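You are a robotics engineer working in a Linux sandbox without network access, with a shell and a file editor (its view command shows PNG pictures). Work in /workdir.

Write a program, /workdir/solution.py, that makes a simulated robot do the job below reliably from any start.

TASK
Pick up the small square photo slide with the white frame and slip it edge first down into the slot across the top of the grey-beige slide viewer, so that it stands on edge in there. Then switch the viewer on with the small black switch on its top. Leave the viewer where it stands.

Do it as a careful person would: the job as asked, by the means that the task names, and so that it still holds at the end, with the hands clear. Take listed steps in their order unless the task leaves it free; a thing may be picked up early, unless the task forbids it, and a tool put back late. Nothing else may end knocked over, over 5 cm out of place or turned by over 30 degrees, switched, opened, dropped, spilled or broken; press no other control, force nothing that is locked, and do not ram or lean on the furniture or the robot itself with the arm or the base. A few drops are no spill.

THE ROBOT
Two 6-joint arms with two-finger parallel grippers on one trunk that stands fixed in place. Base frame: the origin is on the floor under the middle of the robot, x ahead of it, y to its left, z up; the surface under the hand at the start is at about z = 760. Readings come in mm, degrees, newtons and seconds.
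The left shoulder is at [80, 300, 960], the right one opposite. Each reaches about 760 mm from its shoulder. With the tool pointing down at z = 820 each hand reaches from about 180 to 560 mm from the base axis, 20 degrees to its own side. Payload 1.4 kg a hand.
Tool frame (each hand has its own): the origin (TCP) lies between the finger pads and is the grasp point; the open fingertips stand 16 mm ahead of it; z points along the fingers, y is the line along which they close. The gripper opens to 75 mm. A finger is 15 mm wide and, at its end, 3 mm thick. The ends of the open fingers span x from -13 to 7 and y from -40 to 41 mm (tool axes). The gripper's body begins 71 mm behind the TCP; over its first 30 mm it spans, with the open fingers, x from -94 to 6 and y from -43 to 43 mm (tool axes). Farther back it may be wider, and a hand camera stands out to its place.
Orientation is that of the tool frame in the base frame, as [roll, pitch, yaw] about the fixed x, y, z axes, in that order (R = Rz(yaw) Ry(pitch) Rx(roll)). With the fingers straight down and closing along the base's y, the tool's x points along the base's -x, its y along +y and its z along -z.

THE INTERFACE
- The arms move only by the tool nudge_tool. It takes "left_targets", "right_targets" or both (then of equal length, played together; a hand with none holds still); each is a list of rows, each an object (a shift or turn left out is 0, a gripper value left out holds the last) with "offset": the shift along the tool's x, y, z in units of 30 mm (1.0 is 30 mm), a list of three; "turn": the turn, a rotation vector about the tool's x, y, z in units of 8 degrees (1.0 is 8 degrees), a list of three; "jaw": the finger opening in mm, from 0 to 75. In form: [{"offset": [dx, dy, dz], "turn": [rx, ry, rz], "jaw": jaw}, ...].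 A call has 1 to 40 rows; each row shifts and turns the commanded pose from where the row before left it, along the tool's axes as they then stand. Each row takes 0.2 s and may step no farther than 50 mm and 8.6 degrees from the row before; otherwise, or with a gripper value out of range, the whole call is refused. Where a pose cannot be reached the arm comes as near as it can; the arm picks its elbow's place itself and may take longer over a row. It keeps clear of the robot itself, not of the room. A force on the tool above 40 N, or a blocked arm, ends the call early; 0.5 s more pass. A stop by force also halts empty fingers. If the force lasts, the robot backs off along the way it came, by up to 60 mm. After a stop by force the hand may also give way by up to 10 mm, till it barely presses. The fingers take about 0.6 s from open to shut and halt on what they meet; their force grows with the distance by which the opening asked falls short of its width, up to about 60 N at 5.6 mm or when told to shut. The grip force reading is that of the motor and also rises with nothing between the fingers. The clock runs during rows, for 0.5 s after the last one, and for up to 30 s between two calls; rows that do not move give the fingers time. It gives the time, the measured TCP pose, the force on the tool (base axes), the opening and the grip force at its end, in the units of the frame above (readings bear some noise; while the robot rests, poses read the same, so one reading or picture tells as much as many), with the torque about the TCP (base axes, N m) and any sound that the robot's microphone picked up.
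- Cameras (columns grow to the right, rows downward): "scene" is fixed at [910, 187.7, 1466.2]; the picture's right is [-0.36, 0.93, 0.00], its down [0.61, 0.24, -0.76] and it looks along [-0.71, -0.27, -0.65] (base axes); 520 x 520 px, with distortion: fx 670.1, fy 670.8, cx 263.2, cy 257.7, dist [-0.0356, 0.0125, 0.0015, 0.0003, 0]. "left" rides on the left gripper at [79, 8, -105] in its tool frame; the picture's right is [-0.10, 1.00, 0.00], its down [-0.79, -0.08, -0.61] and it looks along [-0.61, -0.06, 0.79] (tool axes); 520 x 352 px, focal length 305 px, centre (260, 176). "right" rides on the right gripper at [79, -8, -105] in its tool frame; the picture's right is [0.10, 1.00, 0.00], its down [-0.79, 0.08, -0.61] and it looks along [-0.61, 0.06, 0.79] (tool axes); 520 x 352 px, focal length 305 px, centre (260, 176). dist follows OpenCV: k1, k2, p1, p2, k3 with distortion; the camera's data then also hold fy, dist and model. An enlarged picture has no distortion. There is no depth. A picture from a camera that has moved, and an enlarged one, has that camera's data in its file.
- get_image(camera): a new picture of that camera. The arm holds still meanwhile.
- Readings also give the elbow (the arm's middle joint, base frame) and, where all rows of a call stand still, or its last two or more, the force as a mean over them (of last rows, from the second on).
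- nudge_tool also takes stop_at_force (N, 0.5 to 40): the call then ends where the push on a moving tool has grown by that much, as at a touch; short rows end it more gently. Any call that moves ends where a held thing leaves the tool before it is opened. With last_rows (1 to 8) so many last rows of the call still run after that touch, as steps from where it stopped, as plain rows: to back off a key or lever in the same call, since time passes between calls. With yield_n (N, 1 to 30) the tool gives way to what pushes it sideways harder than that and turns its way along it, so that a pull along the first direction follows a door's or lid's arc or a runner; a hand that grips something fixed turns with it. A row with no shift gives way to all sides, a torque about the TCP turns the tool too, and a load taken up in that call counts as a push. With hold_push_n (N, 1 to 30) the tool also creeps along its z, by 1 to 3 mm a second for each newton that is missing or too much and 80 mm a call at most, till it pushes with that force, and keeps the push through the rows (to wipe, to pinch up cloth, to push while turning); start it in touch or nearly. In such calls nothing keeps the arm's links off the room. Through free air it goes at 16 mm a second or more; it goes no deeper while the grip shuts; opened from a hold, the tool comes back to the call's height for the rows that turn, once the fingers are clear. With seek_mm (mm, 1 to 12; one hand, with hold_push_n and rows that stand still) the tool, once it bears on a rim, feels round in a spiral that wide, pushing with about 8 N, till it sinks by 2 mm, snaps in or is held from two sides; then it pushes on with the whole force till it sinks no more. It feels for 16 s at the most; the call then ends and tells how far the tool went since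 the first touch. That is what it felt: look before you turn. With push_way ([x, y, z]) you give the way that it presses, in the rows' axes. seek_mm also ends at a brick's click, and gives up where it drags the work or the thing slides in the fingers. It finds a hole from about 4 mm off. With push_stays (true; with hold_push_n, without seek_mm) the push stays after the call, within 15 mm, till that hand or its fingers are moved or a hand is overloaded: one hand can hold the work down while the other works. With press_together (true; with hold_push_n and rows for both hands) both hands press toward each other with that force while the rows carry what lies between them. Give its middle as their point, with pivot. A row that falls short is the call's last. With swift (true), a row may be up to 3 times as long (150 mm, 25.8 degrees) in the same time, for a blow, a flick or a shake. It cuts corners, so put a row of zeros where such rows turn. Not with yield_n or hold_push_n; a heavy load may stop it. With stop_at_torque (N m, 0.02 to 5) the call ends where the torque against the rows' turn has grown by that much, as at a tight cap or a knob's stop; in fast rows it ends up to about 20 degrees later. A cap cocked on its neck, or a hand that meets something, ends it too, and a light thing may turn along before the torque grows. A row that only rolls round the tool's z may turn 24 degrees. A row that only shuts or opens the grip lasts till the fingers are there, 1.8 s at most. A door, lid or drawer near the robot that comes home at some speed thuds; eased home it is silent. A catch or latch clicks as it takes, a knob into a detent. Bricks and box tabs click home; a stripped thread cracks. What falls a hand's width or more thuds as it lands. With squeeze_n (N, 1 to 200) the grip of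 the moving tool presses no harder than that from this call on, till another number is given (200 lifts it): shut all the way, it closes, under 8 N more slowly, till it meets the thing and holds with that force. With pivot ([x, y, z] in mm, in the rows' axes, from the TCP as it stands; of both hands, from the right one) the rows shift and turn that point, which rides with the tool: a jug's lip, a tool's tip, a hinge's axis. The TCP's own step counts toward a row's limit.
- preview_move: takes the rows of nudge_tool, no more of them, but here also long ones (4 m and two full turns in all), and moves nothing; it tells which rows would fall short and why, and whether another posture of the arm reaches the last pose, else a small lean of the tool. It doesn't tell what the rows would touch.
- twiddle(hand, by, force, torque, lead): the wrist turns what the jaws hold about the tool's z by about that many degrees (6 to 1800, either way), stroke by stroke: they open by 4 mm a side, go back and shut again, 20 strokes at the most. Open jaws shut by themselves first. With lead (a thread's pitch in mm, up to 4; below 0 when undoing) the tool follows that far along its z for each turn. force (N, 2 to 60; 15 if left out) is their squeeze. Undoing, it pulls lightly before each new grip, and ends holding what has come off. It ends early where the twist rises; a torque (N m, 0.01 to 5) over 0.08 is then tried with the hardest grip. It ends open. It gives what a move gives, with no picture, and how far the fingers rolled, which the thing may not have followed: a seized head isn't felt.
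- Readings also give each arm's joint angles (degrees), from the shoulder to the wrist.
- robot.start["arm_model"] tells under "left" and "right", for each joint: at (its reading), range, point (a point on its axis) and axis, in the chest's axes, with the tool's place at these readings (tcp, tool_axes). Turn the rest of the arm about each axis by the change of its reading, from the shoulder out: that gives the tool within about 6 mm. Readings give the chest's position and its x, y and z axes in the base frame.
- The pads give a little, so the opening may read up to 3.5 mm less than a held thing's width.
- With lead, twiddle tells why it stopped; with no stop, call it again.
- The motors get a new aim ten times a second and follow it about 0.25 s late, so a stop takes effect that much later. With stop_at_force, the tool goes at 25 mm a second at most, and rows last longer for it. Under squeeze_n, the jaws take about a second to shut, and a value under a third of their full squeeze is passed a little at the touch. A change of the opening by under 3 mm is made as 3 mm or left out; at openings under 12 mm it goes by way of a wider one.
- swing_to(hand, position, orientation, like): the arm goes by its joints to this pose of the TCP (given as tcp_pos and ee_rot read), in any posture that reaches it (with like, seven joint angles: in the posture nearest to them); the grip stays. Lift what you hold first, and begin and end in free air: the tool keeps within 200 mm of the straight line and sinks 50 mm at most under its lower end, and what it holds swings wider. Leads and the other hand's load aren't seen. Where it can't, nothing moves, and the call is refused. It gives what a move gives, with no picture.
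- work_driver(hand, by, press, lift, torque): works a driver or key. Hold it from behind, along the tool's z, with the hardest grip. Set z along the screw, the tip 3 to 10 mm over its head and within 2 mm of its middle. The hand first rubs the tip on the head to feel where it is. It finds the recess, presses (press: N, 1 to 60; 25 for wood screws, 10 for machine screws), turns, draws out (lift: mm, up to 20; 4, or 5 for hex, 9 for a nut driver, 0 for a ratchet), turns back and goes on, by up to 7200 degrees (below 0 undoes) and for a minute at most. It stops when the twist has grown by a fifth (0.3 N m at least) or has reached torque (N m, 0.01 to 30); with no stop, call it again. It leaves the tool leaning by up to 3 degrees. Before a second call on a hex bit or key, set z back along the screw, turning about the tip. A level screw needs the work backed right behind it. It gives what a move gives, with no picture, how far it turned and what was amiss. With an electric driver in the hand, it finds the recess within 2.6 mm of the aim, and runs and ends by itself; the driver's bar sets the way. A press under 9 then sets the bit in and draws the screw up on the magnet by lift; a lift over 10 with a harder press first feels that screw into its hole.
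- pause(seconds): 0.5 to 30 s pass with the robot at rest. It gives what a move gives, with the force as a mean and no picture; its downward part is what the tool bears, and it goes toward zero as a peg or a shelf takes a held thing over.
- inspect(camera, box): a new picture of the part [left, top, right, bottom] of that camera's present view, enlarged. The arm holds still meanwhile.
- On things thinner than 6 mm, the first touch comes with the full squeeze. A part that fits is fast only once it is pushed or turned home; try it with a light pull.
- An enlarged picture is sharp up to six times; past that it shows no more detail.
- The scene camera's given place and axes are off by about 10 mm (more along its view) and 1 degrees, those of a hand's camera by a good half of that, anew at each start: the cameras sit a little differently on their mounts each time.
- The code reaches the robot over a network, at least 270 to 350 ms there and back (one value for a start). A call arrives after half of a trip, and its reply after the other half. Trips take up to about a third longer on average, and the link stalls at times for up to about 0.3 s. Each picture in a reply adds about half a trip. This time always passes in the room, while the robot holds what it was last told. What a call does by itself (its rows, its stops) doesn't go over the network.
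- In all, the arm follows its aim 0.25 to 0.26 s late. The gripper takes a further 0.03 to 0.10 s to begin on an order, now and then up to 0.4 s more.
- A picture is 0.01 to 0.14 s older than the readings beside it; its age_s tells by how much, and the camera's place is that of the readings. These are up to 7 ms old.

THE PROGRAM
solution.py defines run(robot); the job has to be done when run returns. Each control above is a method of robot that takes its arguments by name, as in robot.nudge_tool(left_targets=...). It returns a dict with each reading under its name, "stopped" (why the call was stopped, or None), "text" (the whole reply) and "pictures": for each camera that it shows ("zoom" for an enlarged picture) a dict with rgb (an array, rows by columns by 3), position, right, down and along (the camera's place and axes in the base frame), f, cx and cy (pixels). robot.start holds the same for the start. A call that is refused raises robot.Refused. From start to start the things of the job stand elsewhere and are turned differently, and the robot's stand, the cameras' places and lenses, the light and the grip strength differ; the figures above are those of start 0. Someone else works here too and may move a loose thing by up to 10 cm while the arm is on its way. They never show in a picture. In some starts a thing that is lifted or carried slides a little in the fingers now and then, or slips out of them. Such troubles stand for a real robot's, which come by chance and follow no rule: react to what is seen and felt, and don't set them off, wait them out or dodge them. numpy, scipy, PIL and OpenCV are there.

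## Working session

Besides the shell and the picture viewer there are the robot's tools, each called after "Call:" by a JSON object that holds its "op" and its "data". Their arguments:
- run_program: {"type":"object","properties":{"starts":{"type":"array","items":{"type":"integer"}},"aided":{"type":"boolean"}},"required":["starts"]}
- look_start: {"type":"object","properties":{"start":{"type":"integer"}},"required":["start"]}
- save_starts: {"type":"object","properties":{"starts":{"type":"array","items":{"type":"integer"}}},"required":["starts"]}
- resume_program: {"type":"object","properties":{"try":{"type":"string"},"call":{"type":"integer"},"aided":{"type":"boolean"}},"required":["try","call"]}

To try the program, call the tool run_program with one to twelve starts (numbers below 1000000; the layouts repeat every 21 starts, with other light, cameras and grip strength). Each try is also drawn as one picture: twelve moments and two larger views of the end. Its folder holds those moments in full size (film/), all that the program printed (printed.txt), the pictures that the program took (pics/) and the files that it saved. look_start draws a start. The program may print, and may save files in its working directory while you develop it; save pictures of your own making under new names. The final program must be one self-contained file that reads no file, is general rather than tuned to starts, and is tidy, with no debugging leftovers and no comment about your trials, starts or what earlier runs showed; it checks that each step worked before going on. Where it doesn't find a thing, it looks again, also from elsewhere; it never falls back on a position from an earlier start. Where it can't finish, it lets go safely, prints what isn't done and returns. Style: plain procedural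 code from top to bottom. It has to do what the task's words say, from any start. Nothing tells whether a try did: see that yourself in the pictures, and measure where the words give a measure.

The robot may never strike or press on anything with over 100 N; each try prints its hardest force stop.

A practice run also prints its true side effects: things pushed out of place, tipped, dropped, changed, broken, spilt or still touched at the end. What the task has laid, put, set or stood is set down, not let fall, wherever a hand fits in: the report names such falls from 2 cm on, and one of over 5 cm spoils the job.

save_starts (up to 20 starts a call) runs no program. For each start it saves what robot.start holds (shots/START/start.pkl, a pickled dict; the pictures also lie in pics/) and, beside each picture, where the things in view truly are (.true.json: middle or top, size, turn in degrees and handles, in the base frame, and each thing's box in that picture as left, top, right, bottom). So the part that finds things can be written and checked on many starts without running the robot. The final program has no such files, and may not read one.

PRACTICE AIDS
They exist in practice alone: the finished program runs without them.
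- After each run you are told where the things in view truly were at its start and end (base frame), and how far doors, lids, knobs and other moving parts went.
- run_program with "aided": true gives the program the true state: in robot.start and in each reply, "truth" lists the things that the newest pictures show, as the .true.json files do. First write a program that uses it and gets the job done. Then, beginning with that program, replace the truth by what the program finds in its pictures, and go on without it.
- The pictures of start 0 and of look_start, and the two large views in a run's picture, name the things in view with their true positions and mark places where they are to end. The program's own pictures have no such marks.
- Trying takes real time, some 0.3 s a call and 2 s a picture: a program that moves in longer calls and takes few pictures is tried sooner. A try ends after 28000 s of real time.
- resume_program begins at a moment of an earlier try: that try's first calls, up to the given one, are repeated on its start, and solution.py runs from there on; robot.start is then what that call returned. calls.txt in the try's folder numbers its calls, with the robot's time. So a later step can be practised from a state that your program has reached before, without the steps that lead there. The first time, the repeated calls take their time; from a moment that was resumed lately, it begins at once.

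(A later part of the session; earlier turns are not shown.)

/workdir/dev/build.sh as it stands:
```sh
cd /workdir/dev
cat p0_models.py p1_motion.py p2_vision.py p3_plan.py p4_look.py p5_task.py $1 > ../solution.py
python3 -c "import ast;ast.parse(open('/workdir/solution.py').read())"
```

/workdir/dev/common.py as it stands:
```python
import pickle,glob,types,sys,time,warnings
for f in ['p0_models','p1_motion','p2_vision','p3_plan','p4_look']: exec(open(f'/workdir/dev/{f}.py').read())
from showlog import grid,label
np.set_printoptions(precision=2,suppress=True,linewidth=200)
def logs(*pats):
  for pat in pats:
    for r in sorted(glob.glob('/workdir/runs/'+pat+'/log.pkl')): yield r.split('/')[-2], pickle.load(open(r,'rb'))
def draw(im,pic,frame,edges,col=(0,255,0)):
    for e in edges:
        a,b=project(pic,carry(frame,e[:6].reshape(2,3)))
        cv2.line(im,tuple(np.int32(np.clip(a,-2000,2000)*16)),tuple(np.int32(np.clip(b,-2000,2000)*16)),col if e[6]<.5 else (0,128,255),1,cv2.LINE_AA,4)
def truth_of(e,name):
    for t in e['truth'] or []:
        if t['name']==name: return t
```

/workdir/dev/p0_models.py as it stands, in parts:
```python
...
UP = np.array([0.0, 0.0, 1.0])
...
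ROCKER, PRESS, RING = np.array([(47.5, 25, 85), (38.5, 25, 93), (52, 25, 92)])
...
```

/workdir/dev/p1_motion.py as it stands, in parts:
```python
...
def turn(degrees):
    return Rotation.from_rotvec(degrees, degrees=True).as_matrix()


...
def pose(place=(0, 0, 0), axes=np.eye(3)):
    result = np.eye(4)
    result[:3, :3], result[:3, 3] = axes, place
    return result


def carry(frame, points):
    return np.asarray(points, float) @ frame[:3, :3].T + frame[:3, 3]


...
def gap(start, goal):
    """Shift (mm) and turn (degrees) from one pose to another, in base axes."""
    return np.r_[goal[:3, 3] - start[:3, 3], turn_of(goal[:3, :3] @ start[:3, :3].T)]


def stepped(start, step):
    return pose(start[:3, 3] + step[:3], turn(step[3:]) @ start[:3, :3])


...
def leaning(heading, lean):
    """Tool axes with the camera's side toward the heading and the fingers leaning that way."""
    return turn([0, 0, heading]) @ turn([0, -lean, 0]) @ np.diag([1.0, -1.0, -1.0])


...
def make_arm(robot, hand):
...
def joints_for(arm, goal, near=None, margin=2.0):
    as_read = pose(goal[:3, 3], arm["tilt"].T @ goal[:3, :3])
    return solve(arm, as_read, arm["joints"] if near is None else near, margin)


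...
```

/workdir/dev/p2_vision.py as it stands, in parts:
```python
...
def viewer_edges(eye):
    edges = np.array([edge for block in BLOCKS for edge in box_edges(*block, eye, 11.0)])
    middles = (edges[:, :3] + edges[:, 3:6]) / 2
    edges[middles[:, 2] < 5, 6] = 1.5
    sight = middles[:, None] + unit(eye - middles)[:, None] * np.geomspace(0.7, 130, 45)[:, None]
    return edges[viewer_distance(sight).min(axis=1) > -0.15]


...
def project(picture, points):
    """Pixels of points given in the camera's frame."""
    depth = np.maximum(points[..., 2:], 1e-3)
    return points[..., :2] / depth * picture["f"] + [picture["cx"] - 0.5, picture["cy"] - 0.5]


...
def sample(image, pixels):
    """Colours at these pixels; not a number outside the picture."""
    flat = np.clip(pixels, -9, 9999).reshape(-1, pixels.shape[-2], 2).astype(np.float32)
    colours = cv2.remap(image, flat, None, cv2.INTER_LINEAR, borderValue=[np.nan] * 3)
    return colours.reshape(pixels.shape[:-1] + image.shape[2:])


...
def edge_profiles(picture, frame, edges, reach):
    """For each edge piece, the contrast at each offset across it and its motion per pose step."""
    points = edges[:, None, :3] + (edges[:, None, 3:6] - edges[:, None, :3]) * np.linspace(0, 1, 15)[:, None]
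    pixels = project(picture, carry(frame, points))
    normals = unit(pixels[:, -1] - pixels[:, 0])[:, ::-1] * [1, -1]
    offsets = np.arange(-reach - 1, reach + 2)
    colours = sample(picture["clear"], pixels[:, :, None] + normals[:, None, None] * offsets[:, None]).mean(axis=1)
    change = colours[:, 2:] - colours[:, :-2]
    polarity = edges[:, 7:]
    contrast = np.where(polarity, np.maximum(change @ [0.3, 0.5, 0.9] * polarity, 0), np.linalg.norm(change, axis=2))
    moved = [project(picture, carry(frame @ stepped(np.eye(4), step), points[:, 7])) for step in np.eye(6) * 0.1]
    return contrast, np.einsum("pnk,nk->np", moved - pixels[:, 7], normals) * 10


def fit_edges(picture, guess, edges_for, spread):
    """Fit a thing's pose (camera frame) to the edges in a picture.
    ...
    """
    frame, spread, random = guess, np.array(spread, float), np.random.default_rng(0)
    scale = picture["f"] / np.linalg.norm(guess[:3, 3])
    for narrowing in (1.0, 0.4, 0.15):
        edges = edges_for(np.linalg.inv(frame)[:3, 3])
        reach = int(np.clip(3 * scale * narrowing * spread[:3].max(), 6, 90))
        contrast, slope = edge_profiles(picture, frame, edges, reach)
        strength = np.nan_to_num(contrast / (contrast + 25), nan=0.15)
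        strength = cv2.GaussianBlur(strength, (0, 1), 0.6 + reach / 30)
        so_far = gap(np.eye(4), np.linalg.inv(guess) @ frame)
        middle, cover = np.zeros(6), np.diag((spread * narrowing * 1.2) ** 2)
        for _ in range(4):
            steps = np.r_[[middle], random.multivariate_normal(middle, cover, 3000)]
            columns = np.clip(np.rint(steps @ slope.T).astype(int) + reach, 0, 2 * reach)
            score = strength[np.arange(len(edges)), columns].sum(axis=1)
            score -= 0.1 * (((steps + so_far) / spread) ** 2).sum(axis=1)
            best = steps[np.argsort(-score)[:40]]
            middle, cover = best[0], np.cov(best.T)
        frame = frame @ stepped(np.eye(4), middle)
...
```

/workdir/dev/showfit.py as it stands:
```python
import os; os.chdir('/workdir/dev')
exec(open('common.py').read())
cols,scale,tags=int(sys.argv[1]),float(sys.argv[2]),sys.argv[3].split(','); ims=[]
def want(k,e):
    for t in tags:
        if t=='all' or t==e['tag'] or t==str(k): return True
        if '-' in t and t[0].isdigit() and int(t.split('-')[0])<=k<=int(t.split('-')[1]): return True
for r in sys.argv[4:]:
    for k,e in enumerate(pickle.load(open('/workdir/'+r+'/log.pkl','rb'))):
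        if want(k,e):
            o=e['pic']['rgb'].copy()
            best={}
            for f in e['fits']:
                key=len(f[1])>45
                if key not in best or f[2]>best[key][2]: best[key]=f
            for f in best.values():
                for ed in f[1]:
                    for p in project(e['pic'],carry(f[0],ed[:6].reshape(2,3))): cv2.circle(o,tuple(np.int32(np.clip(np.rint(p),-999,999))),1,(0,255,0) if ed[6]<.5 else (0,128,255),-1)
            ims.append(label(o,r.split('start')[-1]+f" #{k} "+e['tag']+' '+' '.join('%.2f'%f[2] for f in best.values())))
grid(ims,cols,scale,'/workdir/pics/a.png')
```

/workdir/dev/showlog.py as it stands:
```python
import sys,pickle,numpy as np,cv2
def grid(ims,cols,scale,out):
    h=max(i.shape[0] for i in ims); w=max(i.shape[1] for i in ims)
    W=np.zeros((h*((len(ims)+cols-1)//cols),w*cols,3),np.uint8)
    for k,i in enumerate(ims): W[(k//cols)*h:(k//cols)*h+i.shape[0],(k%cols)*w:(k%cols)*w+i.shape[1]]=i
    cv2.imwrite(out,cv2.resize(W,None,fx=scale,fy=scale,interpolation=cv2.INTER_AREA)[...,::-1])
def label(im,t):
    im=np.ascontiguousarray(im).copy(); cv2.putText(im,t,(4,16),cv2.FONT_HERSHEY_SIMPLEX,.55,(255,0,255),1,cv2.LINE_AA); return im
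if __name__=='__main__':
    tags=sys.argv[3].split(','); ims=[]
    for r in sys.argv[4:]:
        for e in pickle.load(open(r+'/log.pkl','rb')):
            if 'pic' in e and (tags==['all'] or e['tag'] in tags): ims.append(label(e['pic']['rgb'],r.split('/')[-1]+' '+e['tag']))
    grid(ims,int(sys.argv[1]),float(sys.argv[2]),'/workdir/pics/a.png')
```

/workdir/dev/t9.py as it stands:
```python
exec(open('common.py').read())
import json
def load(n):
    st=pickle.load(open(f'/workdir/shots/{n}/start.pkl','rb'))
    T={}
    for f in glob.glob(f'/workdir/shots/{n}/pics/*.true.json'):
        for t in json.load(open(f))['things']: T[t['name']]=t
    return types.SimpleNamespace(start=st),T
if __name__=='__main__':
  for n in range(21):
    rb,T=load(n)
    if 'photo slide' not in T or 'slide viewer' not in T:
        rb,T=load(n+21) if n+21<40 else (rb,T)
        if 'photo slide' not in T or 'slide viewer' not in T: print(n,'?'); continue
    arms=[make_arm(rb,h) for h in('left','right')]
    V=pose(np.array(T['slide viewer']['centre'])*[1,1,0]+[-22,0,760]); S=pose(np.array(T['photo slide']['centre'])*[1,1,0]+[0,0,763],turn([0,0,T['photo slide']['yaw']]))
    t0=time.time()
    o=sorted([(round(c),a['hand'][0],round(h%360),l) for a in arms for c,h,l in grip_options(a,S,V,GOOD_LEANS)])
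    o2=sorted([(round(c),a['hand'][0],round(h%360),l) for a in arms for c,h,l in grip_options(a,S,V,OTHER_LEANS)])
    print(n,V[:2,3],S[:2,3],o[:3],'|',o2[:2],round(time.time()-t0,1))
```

```bash
cd /workdir; grep -h "EDGE" runs/019_start*/trace.txt; grep -n "" runs/019_start0/trace.txt | sed -n '/stands_in_slot/,$p' | cut -c1-170 | head -90
```

```text
      EDGE est -4.9 3.5 56.0 true -3.2 4.0 56.0
      EDGE est 0.7 1.2 53.7 true 1.8 1.0 53.0
      EDGE est 0.9 -0.3 43.1 true 1.8 0.0 43.0
      EDGE est -1.0 1.3 55.9 true -0.2 2.0 56.0
      EDGE est -0.2 0.1 52.8 true 0.8 0.0 53.0
      EDGE est 1.8 -0.0 41.4 true 1.8 0.0 41.0
      EDGE est -4.1 1.3 56.0 true -3.1 1.0 56.0
      EDGE est 1.0 -0.8 53.5 true 1.4 -1.0 53.0
      EDGE est -1.9 0.6 43.4 true 1.4 0.0 43.0
      EDGE est -4.7 0.8 56.6 true -4.1 1.0 56.0
      EDGE est -0.2 0.1 53.7 true 0.4 0.0 53.0
      EDGE est -4.1 -2.3 37.9 true -0.1 -2.0 37.0
45:#19 stands_in_slot t 68.4 tcp [381.6  86.3 937.4] jaw 75.0 S [472.0, 69.0, 807.0] 90 V [493.0, 70.0, 802.0]
46:      [1.0, 0.5] True [-2.   1.3 -1.3  0.4  7.1 -0.5]
47:#20 switch_on.face_viewer t 77.0 tcp [387.6  92.1 924.4] jaw 75.0 S [472.0, 69.0, 807.0] 90 V [493.0, 70.0, 802.0]
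48:      [0.79, 0.55, 0.57, 0.52, 0.51] [476.8  76.6 754.6] 2.1 tilt [-1.5 -4.7] trust 1.0 
49:#21 switch_on.track_viewer t 81.1 tcp [516.8 101.4 897.5] jaw 0.0 S [472.0, 69.0, 807.0] 90 V [493.0, 70.0, 802.0]
50:      [0.94] [482.2  76.5 749.9] 1.2 tilt [-0.4 -5.4] trust 0.8 
51:#22 switch_on.rocker_is_on t 81.1 tcp [516.8 101.4 897.5] jaw 0.0 S [472.0, 69.0, 807.0] 90 V [493.0, 70.0, 802.0]
52:      ring 0.8075330050605197
53:press left -20
54:      toe [ 37.9  25.5 100.6] F [ 6.7 -4.3  2. ]
55:#23 switch_on.press_rocker.track_viewer t 83.6 tcp [519.7 102.9 867.6] jaw 0.0 S [472.0, 69.0, 807.0] 90 V [493.0, 70.0, 802.0]
56:      [0.74] [482.9  76.4 752.7] 1.1 tilt [-0.5 -4.8] trust 0.5 
57:      toe [38.5 27.3 96.7] F [ 1.8 -1.   0.7]
58:      toe [38.1 25.  97.2] F [ 0.5 -0.2 -0.2]
59:      toe [40.2 23.8 95.7] F [ 7.  -3.   3.9]
60:      toe [40.1 23.6 95.3] F [ 5.7 -2.7  5.3]
61:      toe [40.7 23.5 94.8] F [ 3.  -0.9  7.3]
62:      toe [40.9 23.6 94.4] F [ 5.  -1.7  9. ]
63:      toe [42.3 23.1 93.9] F [ 3.  -1.1  9.9]
64:      toe [45.2 21.7 92.9] F [-0.6 -0.1  9.6]
65:      toe [46.9 21.3 92.2] F [ 2.5  0.5 12. ]
66:      toe [49.9 20.2 91.1] F [ 0.5 -0.4 13. ]
67:      toe [54.  18.7 86. ] F [ 0.1  0.6 14.5]
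68:      toe [54.1 18.8 85.8] F [ 1.5 -0.1 16.7]
69:      toe [54.7 19.5 85.5] F [ 1.4 -0.7 17.6]
70:      toe [55.4 18.8 85.4] F [-1.6  1.3 17.9]
71:      toe [80.6 16.2 83.5] F [ 0.1  1.8 15. ]
72:      toe [87.1 14.7 70.3] F [ 2.2 -1.1  0.8]
73:      toe [87.9 14.4 69. ] F [ 1.1 -0.1  1.9]
74:      toe [90.3 13.6 65.2] F [-1.9  1.7  3.4]
75:      toe [92.8 12.8 61.7] F [-0.1 -0.9  2.7]
76:      toe [95.9 12.2 58. ] F [-0.1 -0.3  2.2]
77:      toe [ 73.1  19.  146.5] F [-1.5  1.5 -3.4]
78:      toe [ 41.   21.3 139.5] F [ 4.1 -1.8  1.4]
79:      toe [ 39.9  24.6 127.6] F [ 7.9 -3.7  2.1]
80:      toe [ 39.3  24.8 126.6] F [-5.8  1.9 -0.1]
81:      toe [ 37.7  24.4 123.1] F [-11.5   5.8  -3.2]
82:#24 switch_on.track_viewer t 118.8 tcp [520.4 101.5 892.9] jaw 0.0 S [472.0, 68.0, 807.0] 99 V [496.0, 70.0, 802.0]
83:      [0.73] [477.5  73.3 756.3] 1.5 tilt [ 0.2 -4.8] trust 0.8 
84:#25 switch_on.rocker_is_on t 118.8 tcp [520.4 101.5 892.9] jaw 0.0 S [472.0, 68.0, 807.0] 99 V [496.0, 70.0, 802.0]
85:      ring 0.801108473933227
86:#26 switch_on.face_viewer t 122.5 tcp [404.5  75.6 896.7] jaw 74.8 S [472.0, 68.0, 807.0] 99 V [496.0, 70.0, 802.0]
87:      [0.81, 0.4, 0.62, 0.41, 0.62] [478.2  78.2 755.1] 1.1 tilt [-0.3 -4.2] trust 1.0 
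88:#27 switch_on.track_viewer t 126.6 tcp [512.7 100.9 910.8] jaw 0.0 S [472.0, 68.0, 807.0] 99 V [496.0, 70.0, 802.0]
89:      [0.94] [485.8  76.5 749. ] 1.9 tilt [-0.1 -5. ] trust 0.8 
90:#28 switch_on.rocker_is_on t 126.6 tcp [512.7 100.9 910.8] jaw 0.0 S [472.0, 68.0, 807.0] 99 V [496.0, 70.0, 802.0]
91:      ring 0.8142002001439461
92:press left -20
93:      toe [ 42.1  23.3 104. ] F [0.5 1.4 0.7]
94:      toe [42.  25.5 99.7] F [ 7.6 -3.4  1.2]
95:      toe [41.2 24.7 99.6] F [ 5.1 -2.4  1.2]
96:      toe [ 38.8  25.6 100.4] F [ 9.7 -3.7  1. ]
97:#29 switch_on.press_rocker.track_viewer t 132.6 tcp [523.8 103.3 866.5] jaw 0.0 S [471.0, 68.0, 807.0] 99 V [496.0, 70.0, 802.0]
98:      [0.85] [483.4  74.6 752.6] 1.5 tilt [-0.4 -4.7] trust 0.5 
99:      toe [38.8 26.9 96.8] F [ 7.8 -2.5  0.9]
100:      toe [38.5 26.6 96.6] F [ 7.5 -2.9  1.6]
101:      toe [38.5 26.2 96.7] F [ 2.5  0.1 -0.3]
102:      toe [38.3 25.7 96.7] F [ 1.9 -0.6 -1. ]
103:      toe [38.4 24.5 96.6] F [ 3.8 -1.6  2. ]
104:      toe [39.1 24.  95.8] F [ 2.  -0.2  4.8]
105:      toe [39.2 24.  95.4] F [ 7.3 -3.8  8.1]
106:      toe [41.4 23.  94.9] F [1.5 0.7 5.8]
107:      toe [43.7 22.  94.1] F [ 1.4 -0.9  8.5]
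108:      toe [46.3 21.4 93.2] F [ 2.1 -1.7 11.1]
109:      toe [49.6 20.8 92.3] F [ 4.8 -2.1 12.5]
110:      toe [50.9 19.2 91.7] F [-0.6  0.2 12.6]
111:      toe [53.6 18.  90.8] F [ 1.9  0.  15.4]
112:      toe [56.1 18.1 86.1] F [ 0.  -0.6 15.5]
113:      toe [56.1 17.8 85.8] F [ 0.7  0.  17.3]
114:      toe [56.1 17.9 85.6] F [-1.5 -0.2 18.4]
115:      toe [64.3 14.7 85.1] F [-2.4  1.6 18. ]
116:      toe [68.5 14.2 85.3] F [-2.7  0.6 18.6]
117:      toe [50.  24.4 13.3] F [-1.   1.5  1.5]
118:      toe [49.9 24.4 13.1] F [-3.5  2.6  3.4]
119:      toe [49.9 24.4 12.9] F [-3.5  2.5  5.4]
120:      toe [50.  24.1 12.6] F [-2.6  2.4  8. ]
121:      toe [36.  22.8 94.9] F [ 1.2 -0.1 -1.6]
122:      toe [ 36.8  26.1 122.5] F [ 6.6 -3.  -0.8]
123:#30 switch_on.track_viewer t 166.1 tcp [519.6 101.6 892.2] jaw 0.0 S [423.0, 49.0, 807.0] 90 V [446.0, 56.0, 802.0]
124:#31 switch_on.face_viewer t 169.1 tcp [410.7  73.9 903.9] jaw 75.0 S [423.0, 49.0, 807.0] 90 V [446.0, 56.0, 802.0]
125:#32 switch_on.face_viewer t 171.9 tcp [409.1  73.  904. ] jaw 75.0 S [423.0, 49.0, 807.0] 90 V [446.0, 56.0, 802.0]
126:      [0.85, 0.58, 0.43, 0.53, 0.56] [429.5  57.1 751.9] 15.6 tilt [-1.  -3.4] trust 1.0 
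127:#33 switch_on.track_viewer t 174.7 tcp [458.2  89.4 898.7] jaw 0.0 S [423.0, 49.0, 807.0] 90 V [446.0, 56.0, 802.0]
128:      [0.97] [437.   60.1 748.8] 15.9 tilt [-0.3 -4.2] trust 0.8 
129:#34 switch_on.rocker_is_on t 174.7 tcp [458.2  89.4 898.7] jaw 0.0 S [423.0, 49.0, 807.0] 90 V [446.0, 56.0, 802.0]
130:      ring 0.716419591395818
131:press left -30
132:      toe [ 42.4  22.2 104.6] F [ 1.7 -1.8  1.6]
133:      toe [ 39.6  24.3 101.6] F [-4.   3.1  0.4]
134:      toe [ 39.7  23.8 100.2] F [ 5.5 -2.2 -1.5]
```

View /workdir/runs/019_start0/film.png

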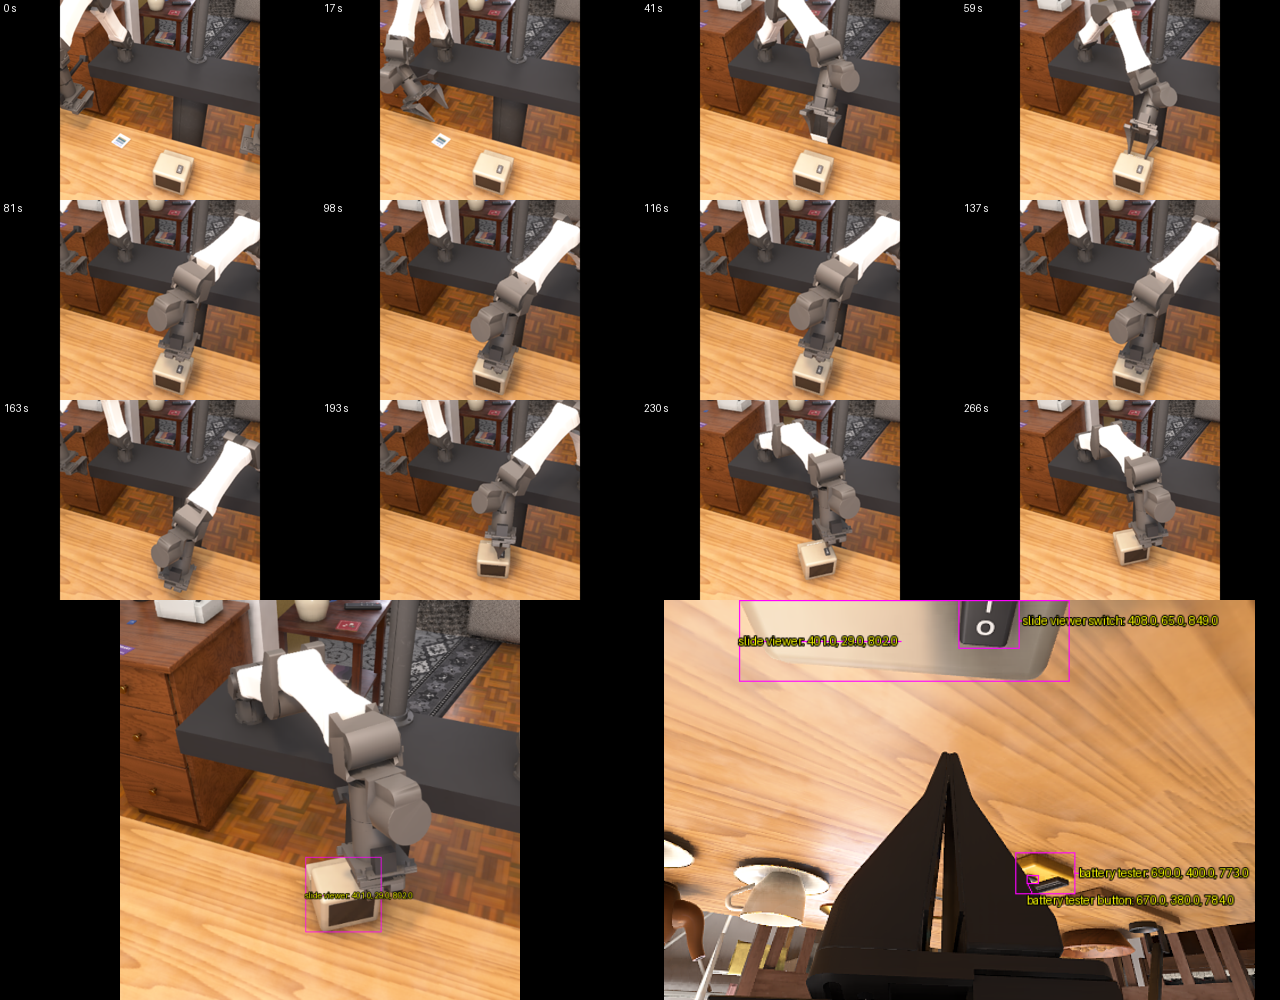

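```bash
cd /workdir; for s in 4 2 18; do echo == $s; head -2 runs/019_start$s/trace.txt; sed -n '/^press/,$p' runs/019_start$s/trace.txt | cut -c1-150; done; head -2 runs/019_start0/trace.txt; python3 dev/showfit.py 3 0.9 switch_on.press_rocker.track_viewer runs/019_start0 runs/019_start4 runs/019_start2 runs/019_start18
```

```text
== 4
eye right [-5.   1.3 -3.7  0.  -0.  -0. ]
eye left [-2.2 -3.3  5.  -0.1  0.   0.1]
press left -20
      toe [ 37.   26.2 101. ] F [-3.   1.4  0.3]
      toe [ 37.   26.3 100.5] F [-3.6  1.5  0.9]
      toe [ 39.6  25.6 101. ] F [ 4.6 -2.2  1.1]
      toe [ 38.6  24.2 101.2] F [ 1.7  0.6 -0.4]
#22 switch_on.press_rocker.track_viewer t 80.3 tcp [461.9  92.1 879.2] jaw 0.0 S [422.0, 68.0, 807.0] 89 V [443.0, 70.0, 802.0]
      [0.74] [422.4  65.9 761.1] 0.8 tilt [3.  0.3] trust 0.5 
      toe [38.6 25.9 97.2] F [ 2.6 -1.5  1.3]
      toe [38.4 25.6 95.7] F [ 4.5 -0.4  1.1]
      toe [38.  25.6 95.7] F [ 0.1  0.9 -2.2]
      toe [38.5 25.2 95.9] F [ 0.9  0.5 -0.6]
      toe [39.6 24.2 93.8] F [ 0.9 -1.2  2.9]
      toe [39.6 24.2 93.4] F [ 3.  -1.   7.1]
HEARD switch_on.press_rocker ['heard: click'] t 89.4
      toe [38.  24.6 90.4] F [ 3.6 -1.2  7.3]
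      toe [38.1 24.5 95.5] F [-0.2  0.4 -2.3]
      toe [ 42.4  24.1 132.5] F [ 3.  -1.4 -1.4]
      toe [ 40.   23.3 131.3] F [ 3.9 -1.6  2.5]
      toe [ 39.2  24.7 125.3] F [-1.9  1.   1.2]
#23 switch_on.track_viewer t 94.7 tcp [461.4  91.1 903.4] jaw 0.0 S [422.0, 68.0, 807.0] 90 V [444.0, 70.0, 802.0]
      [0.97] [423.3  67.1 760.7] 0.7 tilt [3.1 0.1] trust 0.8 
#24 switch_on.rocker_is_on t 94.7 tcp [461.4  91.1 903.4] jaw 0.0 S [422.0, 68.0, 807.0] 90 V [444.0, 70.0, 802.0]
      ring 1.2323705453886311
== 2
eye right [-4.6 -0.9 11.2  0.1  0.  -0.2]
eye left [ 13.5   4.5 -14.7   0.2   0.   -0.3]
press left -20
      toe [37.1 25.2 99.6] F [ 5.6 -3.6  1. ]
      toe [37.1 25.5 98.3] F [ 4.  -2.8  0.4]
      toe [37.9 25.1 98.9] F [-4.8  2.2 -2.9]
      toe [ 39.7  24.6 101.5] F [-2.4  1.3 -1.9]
#23 switch_on.press_rocker.track_viewer t 90.0 tcp [463.   45.3 877.9] jaw 0.0 S [421.0, 20.0, 807.0] 90 V [443.0, 20.0, 802.0]
      [0.71] [422.9  21.9 759.7] -1.3 tilt [ 1.3 -1. ] trust 0.5 
      toe [38.6 24.  99.3] F [ 6.9 -4.8  0.9]
      toe [37.2 25.2 97.6] F [-2.7  1.7 -0.2]
      toe [37.6 25.6 97.6] F [-3.9  1.6 -0.9]
      toe [37.7 25.5 97.6] F [-2.5  1.3 -0.6]
      toe [39.3 24.2 94. ] F [ 2.1 -1.4  3. ]
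      toe [39.3 24.1 93.6] F [ 1.3 -1.5  5.1]
      toe [39.5 24.6 93. ] F [-1.1 -0.3  6.7]
HEARD switch_on.press_rocker ['heard: click'] t 100.2
      toe [38.3 24.3 89.8] F [ 3.  -2.2  9. ]
      toe [37.8 25.1 97.8] F [-7.1  3.5 -0.9]
      toe [ 38.9  24.8 120.5] F [-0.2 -0.1 -2.3]
#24 switch_on.track_viewer t 103.2 tcp [462.5  45.9 897.3] jaw 0.0 S [422.0, 21.0, 807.0] 90 V [444.0, 20.0, 802.0]
      [0.84] [423.8  22.3 759.8] -1.7 tilt [ 1.5 -1.1] trust 0.8 
#25 switch_on.rocker_is_on t 103.2 tcp [462.5  45.9 897.3] jaw 0.0 S [422.0, 21.0, 807.0] 90 V [444.0, 20.0, 802.0]
      ring 1.2510324156281658
== 18
eye right [  7.3  -2.7 -15.9   0.3  -0.   -0.5]
eye left [ 2.5  3.  -9.7 -0.3  0.   0.5]
press left -20
      toe [37.4 27.2 99.7] F [ 9.4 -5.6  1.2]
      toe [ 38.6  25.4 102.2] F [-8.9  5.6 -2. ]
      toe [ 38.6  25.3 102.4] F [-5.4  3.  -1.1]
      toe [ 39.7  24.4 102.6] F [-7.   3.7 -1.3]
#27 switch_on.press_rocker.track_viewer t 114.6 tcp [514.4  42.4 882.2] jaw 0.0 S [472.0, 21.0, 807.0] 89 V [493.0, 20.0, 802.0]
      [0.71] [472.4  20.3 762. ] -4.7 tilt [-2.5  0.7] trust 0.5 
      toe [38.  25.6 98. ] F [ 2.9 -1.6  1.4]
      toe [37.9 25.6 97.9] F [ 3.  -0.9  1. ]
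      toe [38.9 25.1 95.2] F [ 6.4 -3.3  1.4]
      toe [38.  24.8 95.3] F [-8.2  6.8 -3.4]
      toe [38.9 24.6 94.8] F [ 5.1 -3.8  3.3]
      toe [39.  24.9 94.6] F [ 8.3 -4.8  5.2]
HEARD switch_on.press_rocker ['heard: click'] t 123.5
      toe [37.3 25.3 91.1] F [ 4.4 -3.   6.6]
      toe [ 39.7  23.8 104. ] F [-9.1  5.5 -1.3]
      toe [ 39.5  25.  121.1] F [-6.   4.5 -2.3]
#28 switch_on.track_viewer t 126.4 tcp [513.9  42.  900.2] jaw 0.0 S [472.0, 21.0, 807.0] 90 V [494.0, 20.0, 802.0]
      [0.78] [472.   20.  761.8] -5.0 tilt [-2.2  0.4] trust 0.8 
#29 switch_on.rocker_is_on t 126.4 tcp [513.9  42.  900.2] jaw 0.0 S [472.0, 21.0, 807.0] 90 V [494.0, 20.0, 802.0]
      ring 1.230925528798472
eye right [-7.6  4.3  4.1  0.  -0.  -0. ]
eye left [ -0.3   1.  -10.   -0.   -0.    0. ]
```

View /workdir/pics/a.png

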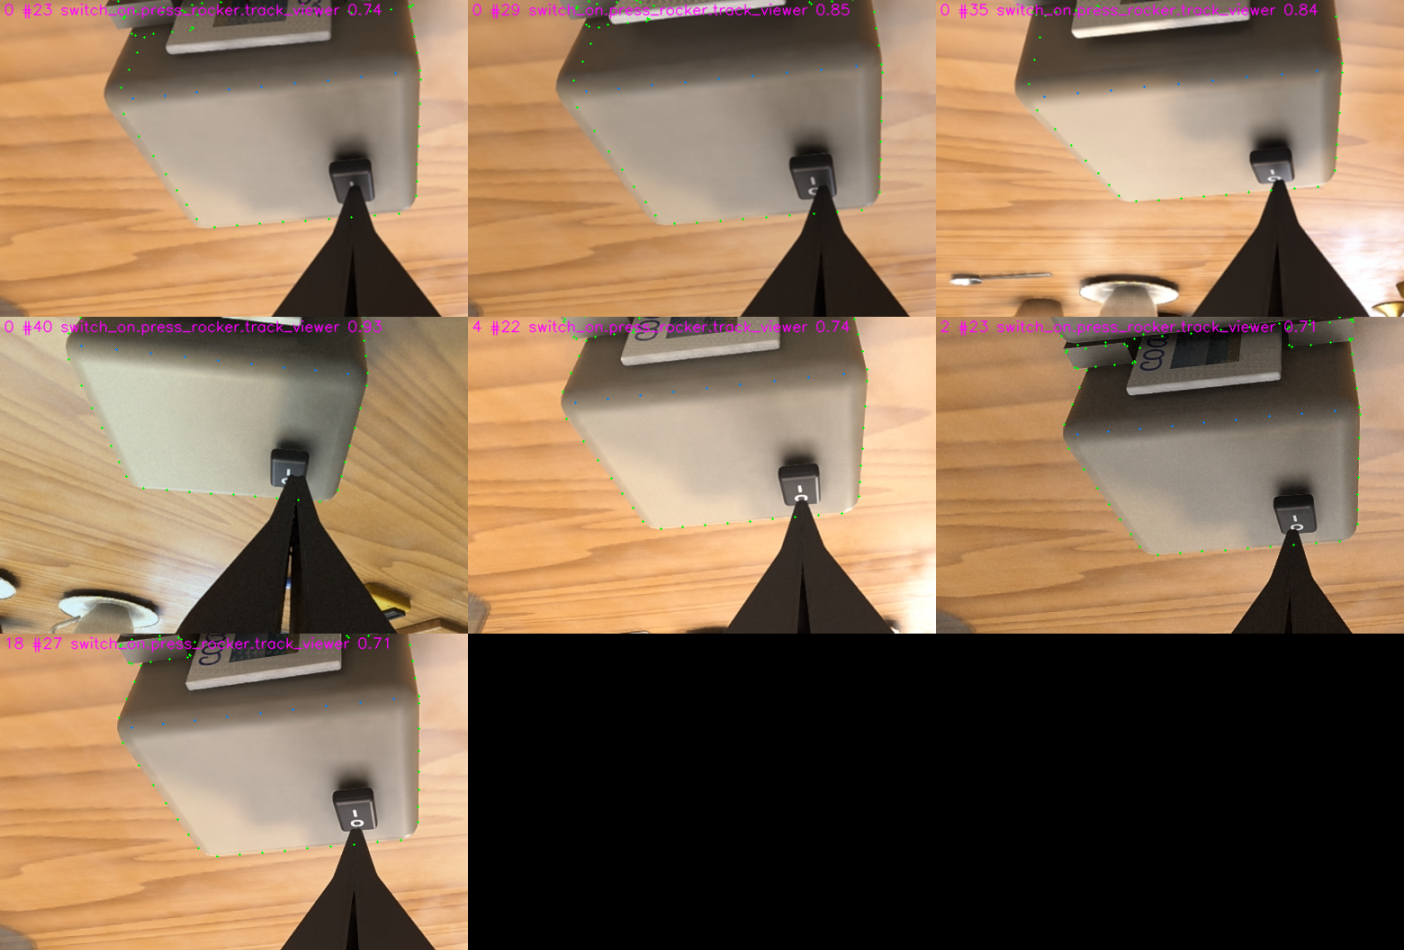

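```bash
cd /workdir/dev; head -5 ../runs/019_start0/calls.txt | cut -c1-300; cat > t20.py <<'EOF'
exec(open('t9.py').read().split("if __name__")[0])
rb,T=load(0)
arms=[make_arm(rb,h) for h in('left','right')]
print(arms[0]['range'].T, arms[0]['home']); print(arms[0]['points']); print(arms[0]['axes']); print(arms[0]['tool'])
for vx in (443,493,543):
  for vy in (-30,20,70):
    out=[]
    for a in arms:
      for h in (180,135,90,45,225,270):
        best=None
        for lean in range(0,60,5):
            axes=turn([0,-lean,0])@leaning(h,0)
            g=pose(np.array([vx-22.5,vy,760])+PRESS+25*UP-axes@[0,0,16],axes)
            if joints_for(a,g,a['home'],margin=10.0) is not None: best=lean;break
        out.append('%s%d:%s'%(a['hand'][0],h,best))
    print(vx,vy,*out)
EOF
python3 t20.py
```

```text
1 0.2 s inspect
2 1.8 s nudge_tool
3 2.1 s inspect
4 2.6 s inspect
5 4.2 s nudge_tool
[[-148.  -88.    2.  -88.    2. -118.]
 [ 173.  118.  175.   88.  178.  118.]] [-0.26 26.48 92.45 61.97 90.38 -0.22]
[[  60.   299.8  919.1]
 [  80.   299.9  960. ]
 [ 197.7  300.4 1196.3]
 [ 441.2  301.5 1130.3]
 [ 479.5  301.7 1055.7]
 [ 439.5  301.8 1021. ]]
[[ 0.    0.   -1.  ]
 [-0.    1.    0.  ]
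 [-0.    1.    0.  ]
 [-0.    1.    0.  ]
 [ 1.    0.   -0.02]
 [ 0.02 -0.01  1.  ]]
[[ -1.    -0.    -0.02 393.4 ]
 [ -0.     1.     0.01 302.6 ]
 [  0.02   0.01  -1.   890.8 ]
 [  0.     0.     0.     1.  ]]
443 -30 l180:15 l135:15 l90:10 l45:5 l225:10 l270:None r180:10 r135:5 r90:None r45:None r225:15 r270:10
443 20 l180:10 l135:10 l90:5 l45:0 l225:5 l270:None r180:20 r135:15 r90:None r45:None r225:25 r270:20
443 70 l180:5 l135:5 l90:0 l45:0 l225:0 l270:None r180:30 r135:20 r90:None r45:None r225:35 r270:30
493 -30 l180:20 l135:25 l90:20 l45:15 l225:15 l270:None r180:20 r135:15 r90:None r45:None r225:25 r270:20
493 20 l180:15 l135:15 l90:15 l45:5 l225:10 l270:None r180:30 r135:20 r90:None r45:None r225:30 r270:30
493 70 l180:10 l135:10 l90:10 l45:5 l225:5 l270:55 r180:40 r135:30 r90:None r45:None r225:45 r270:40
543 -30 l180:30 l135:35 l90:30 l45:20 l225:25 l270:None r180:30 r135:25 r90:None r45:None r225:35 r270:30
543 20 l180:25 l135:25 l90:20 l45:15 l225:20 l270:None r180:40 r135:30 r90:None r45:None r225:40 r270:40
543 70 l180:20 l135:20 l90:15 l45:10 l225:15 l270:40 r180:50 r135:40 r90:None r45:None r225:55 r270:50
```

```bash
cd /workdir; python3 dev/showfit.py 3 1.0 20,21,22,23,24,27 runs/019_start0; python3 - <<'EOF'
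import os; os.chdir('/workdir/dev')
exec(open('common.py').read())
L=pickle.load(open('/workdir/runs/019_start0/log.pkl','rb'))
for k in (20,21,23,24,27,29):
    e=L[k]; f=max(e['fits'],key=lambda f:f[2]); print(k, round(f[2],2), 'cam in viewer', np.linalg.inv(f[0])[:3,3], 'doubt', f[3], 'moved', gap(np.eye(4), np.linalg.inv(f[4])@f[0]))
EOF
```

```text
20 0.79 cam in viewer [-209.46   37.28  238.33] doubt [0.4  0.25 0.27 0.31 0.21 0.3 ] moved [  6.64  -2.84 -12.45   1.6    4.66   2.07]
21 0.94 cam in viewer [-81.89  28.02 225.52] doubt [0.49 0.37 0.42 0.36 0.44 0.23] moved [ 3.44 -3.04 -3.75 -1.36  0.92 -0.87]
23 0.74 cam in viewer [-74.21  35.29 197.55] doubt [0.33 0.28 0.29 0.3  0.28 0.2 ] moved [ 1.84  0.09  2.35  0.18 -1.08 -0.1 ]
24 0.73 cam in viewer [-70.04  34.52 218.27] doubt [0.42 0.32 0.35 0.29 0.35 0.2 ] moved [-5.35 -4.71  3.9  -0.89 -0.08  0.4 ]
27 0.94 cam in viewer [-88.58  36.76 239.86] doubt [0.52 0.42 0.44 0.37 0.44 0.21] moved [ 5.11 -2.47 -5.55 -0.28  1.07  0.79]
29 0.85 cam in viewer [-71.49  37.28 195.35] doubt [0.35 0.36 0.35 0.35 0.29 0.21] moved [-1.69 -1.23  3.16  0.65 -0.76 -0.4 ]
```

View /workdir/pics/a.png

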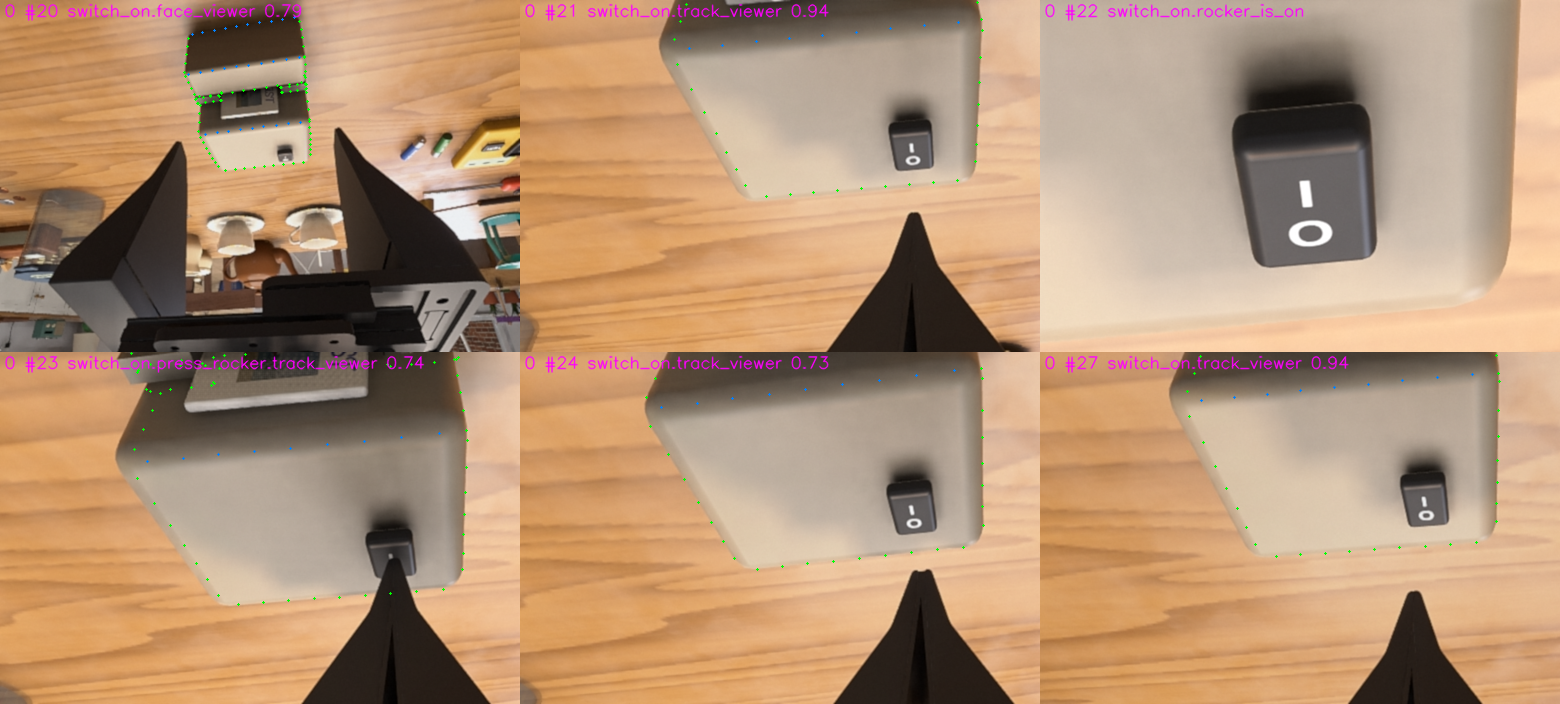

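```bash
cd /workdir/dev; cp p2_vision.py old_p2.py; python3 - <<'EOF'
s=open('p2_vision.py').read()
old=s[s.index("    offsets = np.arange(-reach - 1, reach + 2)"):s.index("    moved = [project(")]
new='''    offsets = np.arange(-reach - 1, reach + 2)
    colours = sample(picture["clear"], pixels[:, :, None] + normals[:, None, None] * offsets[:, None]).mean(axis=1)
    change = colours[:, 2:] - colours[:, :-2]
    shading = cv2.blur(np.nan_to_num(change), (9, 1), borderType=cv2.BORDER_REPLICATE) * (edges[:, 6:7, None] < 0.5)
    contrast = np.minimum(np.linalg.norm(change, axis=2), 1.4 * np.linalg.norm(change - shading, axis=2))
    contrast = np.where(edges[:, 7:], np.maximum(change @ [0.3, 0.5, 0.9] * edges[:, 7:], 0), contrast)
'''
s=s.replace(old,new)
old=s[s.index("        strength = cv2.GaussianBlur(strength"):s.index("        so_far = gap(np.eye(4), np.linalg.inv(guess) @ frame)\n        middle")]
new='''        apart = np.subtract.outer(np.arange(2 * reach + 1), np.arange(2 * reach + 1)) / (1 + reach / 15)
        strength = (strength[:, None] / (1 + apart ** 2)).max(axis=2)
'''
s=s.replace(old,new)
open('p2_vision.py','w').write(s)
EOF
cat > t21.py <<'EOF'
# benchmark of viewer tracking: old vs new edge measure
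exec(open('common.py').read())
from multiprocessing import Pool
OLD={}
for f in ['p0_models','p1_motion','old_p2']: exec(open(f'/workdir/dev/{f}.py').read(),OLD)
def pic_of(e):
    p=dict(e['pic']); c=p['rgb'].astype(np.float32); m=np.unpackbits(e['mask'])[:c.shape[0]*c.shape[1]].reshape(c.shape[:2]); c[m>0]=np.nan; p['clear']=c; return p
items=[(n,k,e) for n,L in logs(*sys.argv[1:]) for k,e in enumerate(L) if 'track_viewer' in e['tag']]
def job(i):
    n,k,e=items[i]; p=pic_of(e); f=e['fits'][0]; sp=np.array(f[5],float); rng=np.random.default_rng(i)
    c=[fit_edges(p,f[0]@stepped(np.eye(4),rng.normal(size=6)*sp*0.7*(j>0)),viewer_edges,sp) for j in range(4)]+[fit_edges(p,f[4],viewer_edges,sp)]
    ref=max(c,key=lambda x:x[1])
    P=[0,0,50] if 'switch' not in e['tag'] else PRESS
    err=lambda a: np.linalg.norm(carry(a,P)-carry(ref[0],P))
    gs=[ref[0]@stepped(np.eye(4),rng.normal(size=6)*sp*[1,1,1,.3,.3,.5]) for j in range(4)]
    new=[fit_edges(p,g,viewer_edges,sp) for g in gs]; old=[OLD['fit_edges'](p,g,viewer_edges,sp) for g in gs]
    return n,k,e['tag'],ref[1],f[2],err(f[0]),err(c[-1][0]),np.array([err(x[0]) for x in new]),np.array([err(x[0]) for x in old])
if __name__=='__main__':
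  cv2.setNumThreads(1)
  with Pool(2) as P: R=P.map(job,range(len(items)))
  for r in R:
    if max(r[5],r[6],r[7].max())>2.5 or r[3]<.7: print(r[0],r[1],r[2][-28:],'ref %.2f logged %.2f err logged %.1f new %.1f'%r[3:7],r[7].round(1),r[8].round(1))
  print(len(R),'new>2.5',np.mean([r[7]>2.5 for r in R]),'old>2.5',np.mean([r[8]>2.5 for r in R]),'median',np.median([r[7] for r in R]),np.median([r[8] for r in R]))
EOF
OMP_NUM_THREADS=1 OPENBLAS_NUM_THREADS=1 timeout 550 python3 t21.py '019_*' '018_start5'
```

```text
019_start0 21 switch_on.track_viewer ref 0.90 logged 0.94 err logged 6.7 new 2.8 [0.3 0.3 0.6 0.4] [0.3 0.5 0.7 0.5]
019_start0 23 on.press_rocker.track_viewer ref 0.72 logged 0.74 err logged 0.2 new 0.3 [6.4 0.2 6.5 6.5] [6.4 0.3 6.5 6.5]
019_start0 24 switch_on.track_viewer ref 0.84 logged 0.73 err logged 8.4 new 0.0 [0.2 8.2 0.1 8.2] [0.2 8.3 0.2 8.3]
019_start0 27 switch_on.track_viewer ref 0.94 logged 0.94 err logged 0.2 new 8.8 [ 9.9 10.5  0.5  7.9] [0.1 1.4 2.4 1. ]
019_start0 29 on.press_rocker.track_viewer ref 0.76 logged 0.85 err logged 0.1 new 0.2 [0.1 0.3 0.1 6.5] [6.2 0.2 0.2 6.5]
019_start0 30 switch_on.track_viewer ref 0.32 logged 0.35 err logged 0.6 new 1.3 [0.2 4.6 6.7 0.4] [10.9  0.7  7.5  3.1]
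019_start0 33 switch_on.track_viewer ref 0.97 logged 0.97 err logged 0.3 new 8.1 [8.  0.1 0.  0.1] [0.2 0.  0.1 0.2]
019_start0 35 on.press_rocker.track_viewer ref 0.87 logged 0.84 err logged 5.9 new 5.3 [0.2 0.1 0.3 0.2] [0.2 0.1 0.2 0.2]
019_start0 36 switch_on.track_viewer ref 0.30 logged 0.27 err logged 1.2 new 0.0 [14.9 12.6  2.   2.2] [15.6 16.7  2.2  4.8]
019_start2 13 enter_slot.track_viewer ref 0.88 logged 0.86 err logged 0.2 new 0.1 [0.  0.  5.6 0.1] [0.  0.  5.6 0. ]
019_start2 21 switch_on.track_viewer ref 0.86 logged 0.80 err logged 0.2 new 0.2 [9.8 0.3 0.2 0. ] [0.2 0.3 0.2 0.1]
019_start2 23 on.press_rocker.track_viewer ref 0.69 logged 0.71 err logged 0.1 new 0.1 [0.1 0.1 0.1 0.1] [0.1 0.1 0.1 0. ]
019_start4 8 present.track_viewer ref 0.98 logged 0.91 err logged 0.2 new 0.0 [ 0.  26.4  0.1  0. ] [ 0.2 26.5  0.1  0.3]
019_start4 20 switch_on.track_viewer ref 0.77 logged 0.81 err logged 0.0 new 0.0 [0.2 0.1 8.5 0.1] [0.1 0.1 8.6 0.1]
018_start5 22 insert.track_viewer ref 0.81 logged 0.82 err logged 0.1 new 0.3 [4.6 0.1 0.2 0. ] [4.5 0.1 4.6 0.1]
018_start5 36 switch_on.track_viewer ref 1.00 logged 0.71 err logged 3.2 new 3.0 [2.9 2.8 0.2 6.6] [ 3.6  3.   2.8 17.6]
018_start5 38 switch_on.track_viewer ref 0.79 logged 0.71 err logged 2.8 new 2.8 [2.6 2.6 2.8 2.6] [2.6 2.6 2.8 2.6]
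53 new>2.5 0.12264150943396226 old>2.5 0.1509433962264151 median 0.10326560747902688 0.14969248873250685
```

```bash
cd /workdir/dev; cat > t22.py <<'EOF'
exec(open('common.py').read())
def pic_of(e):
    p=dict(e['pic']); c=p['rgb'].astype(np.float32); m=np.unpackbits(e['mask'])[:c.shape[0]*c.shape[1]].reshape(c.shape[:2]); c[m>0]=np.nan; p['clear']=c; return p
ims=[]
for r,k in (('019_start0',27),('018_start5',36)):
    e=pickle.load(open(f'/workdir/runs/{r}/log.pkl','rb'))[k]; p=pic_of(e); f=e['fits'][0]; sp=np.array(f[5],float); rng=np.random.default_rng(1)
    c=[fit_edges(p,f[0]@stepped(np.eye(4),rng.normal(size=6)*sp*[1,1,1,.3,.3,.5]),viewer_edges,sp) for j in range(10)]
    c.sort(key=lambda x:np.linalg.norm(x[0][:3,3]))
    for x in (c[0],c[-1]):
        o=cv2.resize(np.uint8(np.nan_to_num(p['clear'],nan=90)),None,fx=1,fy=1); E=viewer_edges(np.linalg.inv(x[0])[:3,3]); draw(o,p,x[0],E); ims.append(label(o,'%.2f %s'%(x[1],np.linalg.inv(x[0])[:3,3].round(1))))
    if k==27:
        con,_=edge_profiles(p,c[0][0],viewer_edges(np.linalg.inv(c[0][0])[:3,3]),18); E=viewer_edges(np.linalg.inv(c[0][0])[:3,3])
        for ed,cc in zip(E,con):
            if np.isfinite(cc).all(): print(ed[:3].round(0),ed[6].round(1),' '.join('%2d'%min(v,99) for v in cc))
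grid(ims,2,1.4,'/workdir/pics/a.png')
EOF
python3 t22.py | awk 'NR%2==1'
```

```text
[12. 50. 79.] 0.2  1  0  1  2  2  0  1  2  1  0  0  1  5  6  6  8 11 55 96 42  7  2  0  1  0  1  0  0  0  0  0  0  0  0  0  0  0
[31. 50. 79.] 0.2  1  1  1  0  1  3  2  0  0  0  0  1  3  9  9 11  8 48 99 52  7  2  0  1  0  0  0  0  0  0  0  0  0  0  0  0  0
[51. 50. 79.] 0.2  1  1  2  1  0  1  2  1  0  2  2  1  1  8 10 13 10 59 98 45 10  2  0  0  0  0  0  0  0  0  0  0  0  0  0  0  0
[ 12. -49.  82.] 0.2  0  0  0  0  0  0  0  0  0  0  0  0  0  0  1  2  5 11 23 17  3  7  6  4  3  2  2  1  0  4  7  4  0  2  3  2  0
[ 31. -49.  82.] 0.2  0  0  0  0  0  0  0  0  0  0  0  0  1  1  0  1  1  7  9  6  5  6  4  4  5  5  2  2  8 11  7  2  1  0  0  0  0
[ 51. -49.  82.] 0.2  0  0  0  0  0  0  0  0  0  0  0  1  0  0  0  1  2 13 20 11 13 13  7  3  5  4  0  6 10  8  1  0  0  0  0  0  0
[ 76. -42.  83.] 0.2  0  2  2  2  1  7 10  6  0  4  7  7  3  4 10 11  6  4 10  8  1  0  1  1  0  0  0  0  0  0  0  0  0  0  0  0  0
[ 76. -21.  83.] 0.2  0  0  1  2  2  2  1 10 13  4  3  5  4  3  9  9  2  8 14 10  0  0  0  0  0  0  0  0  0  0  0  0  0  0  0  0  0
[76.  0. 83.] 0.2  0  0  2  2  2  0  7 13  7  3  7  5  3  7 15 12  1 13 17 12  0  1  1  1  0  0  0  0  0  0  0  0  0  0  0  0  0
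[76. 21. 83.] 0.2  0  1  1  1  0  2 10 11  4  0  2  4  4  6  9  7  3  9 17 10  2  1  1  1  0  0  0  0  0  0  1  3 13 99 99 29  9
[  6. -42.  83.] 2.5 12 12 13 13 13 12 12 12 12 12 11 11 11 11 10  9 11 12 12 11 10  7  3  1  2  2  3  3  2  1  0  1  1  4  5  5  5
```

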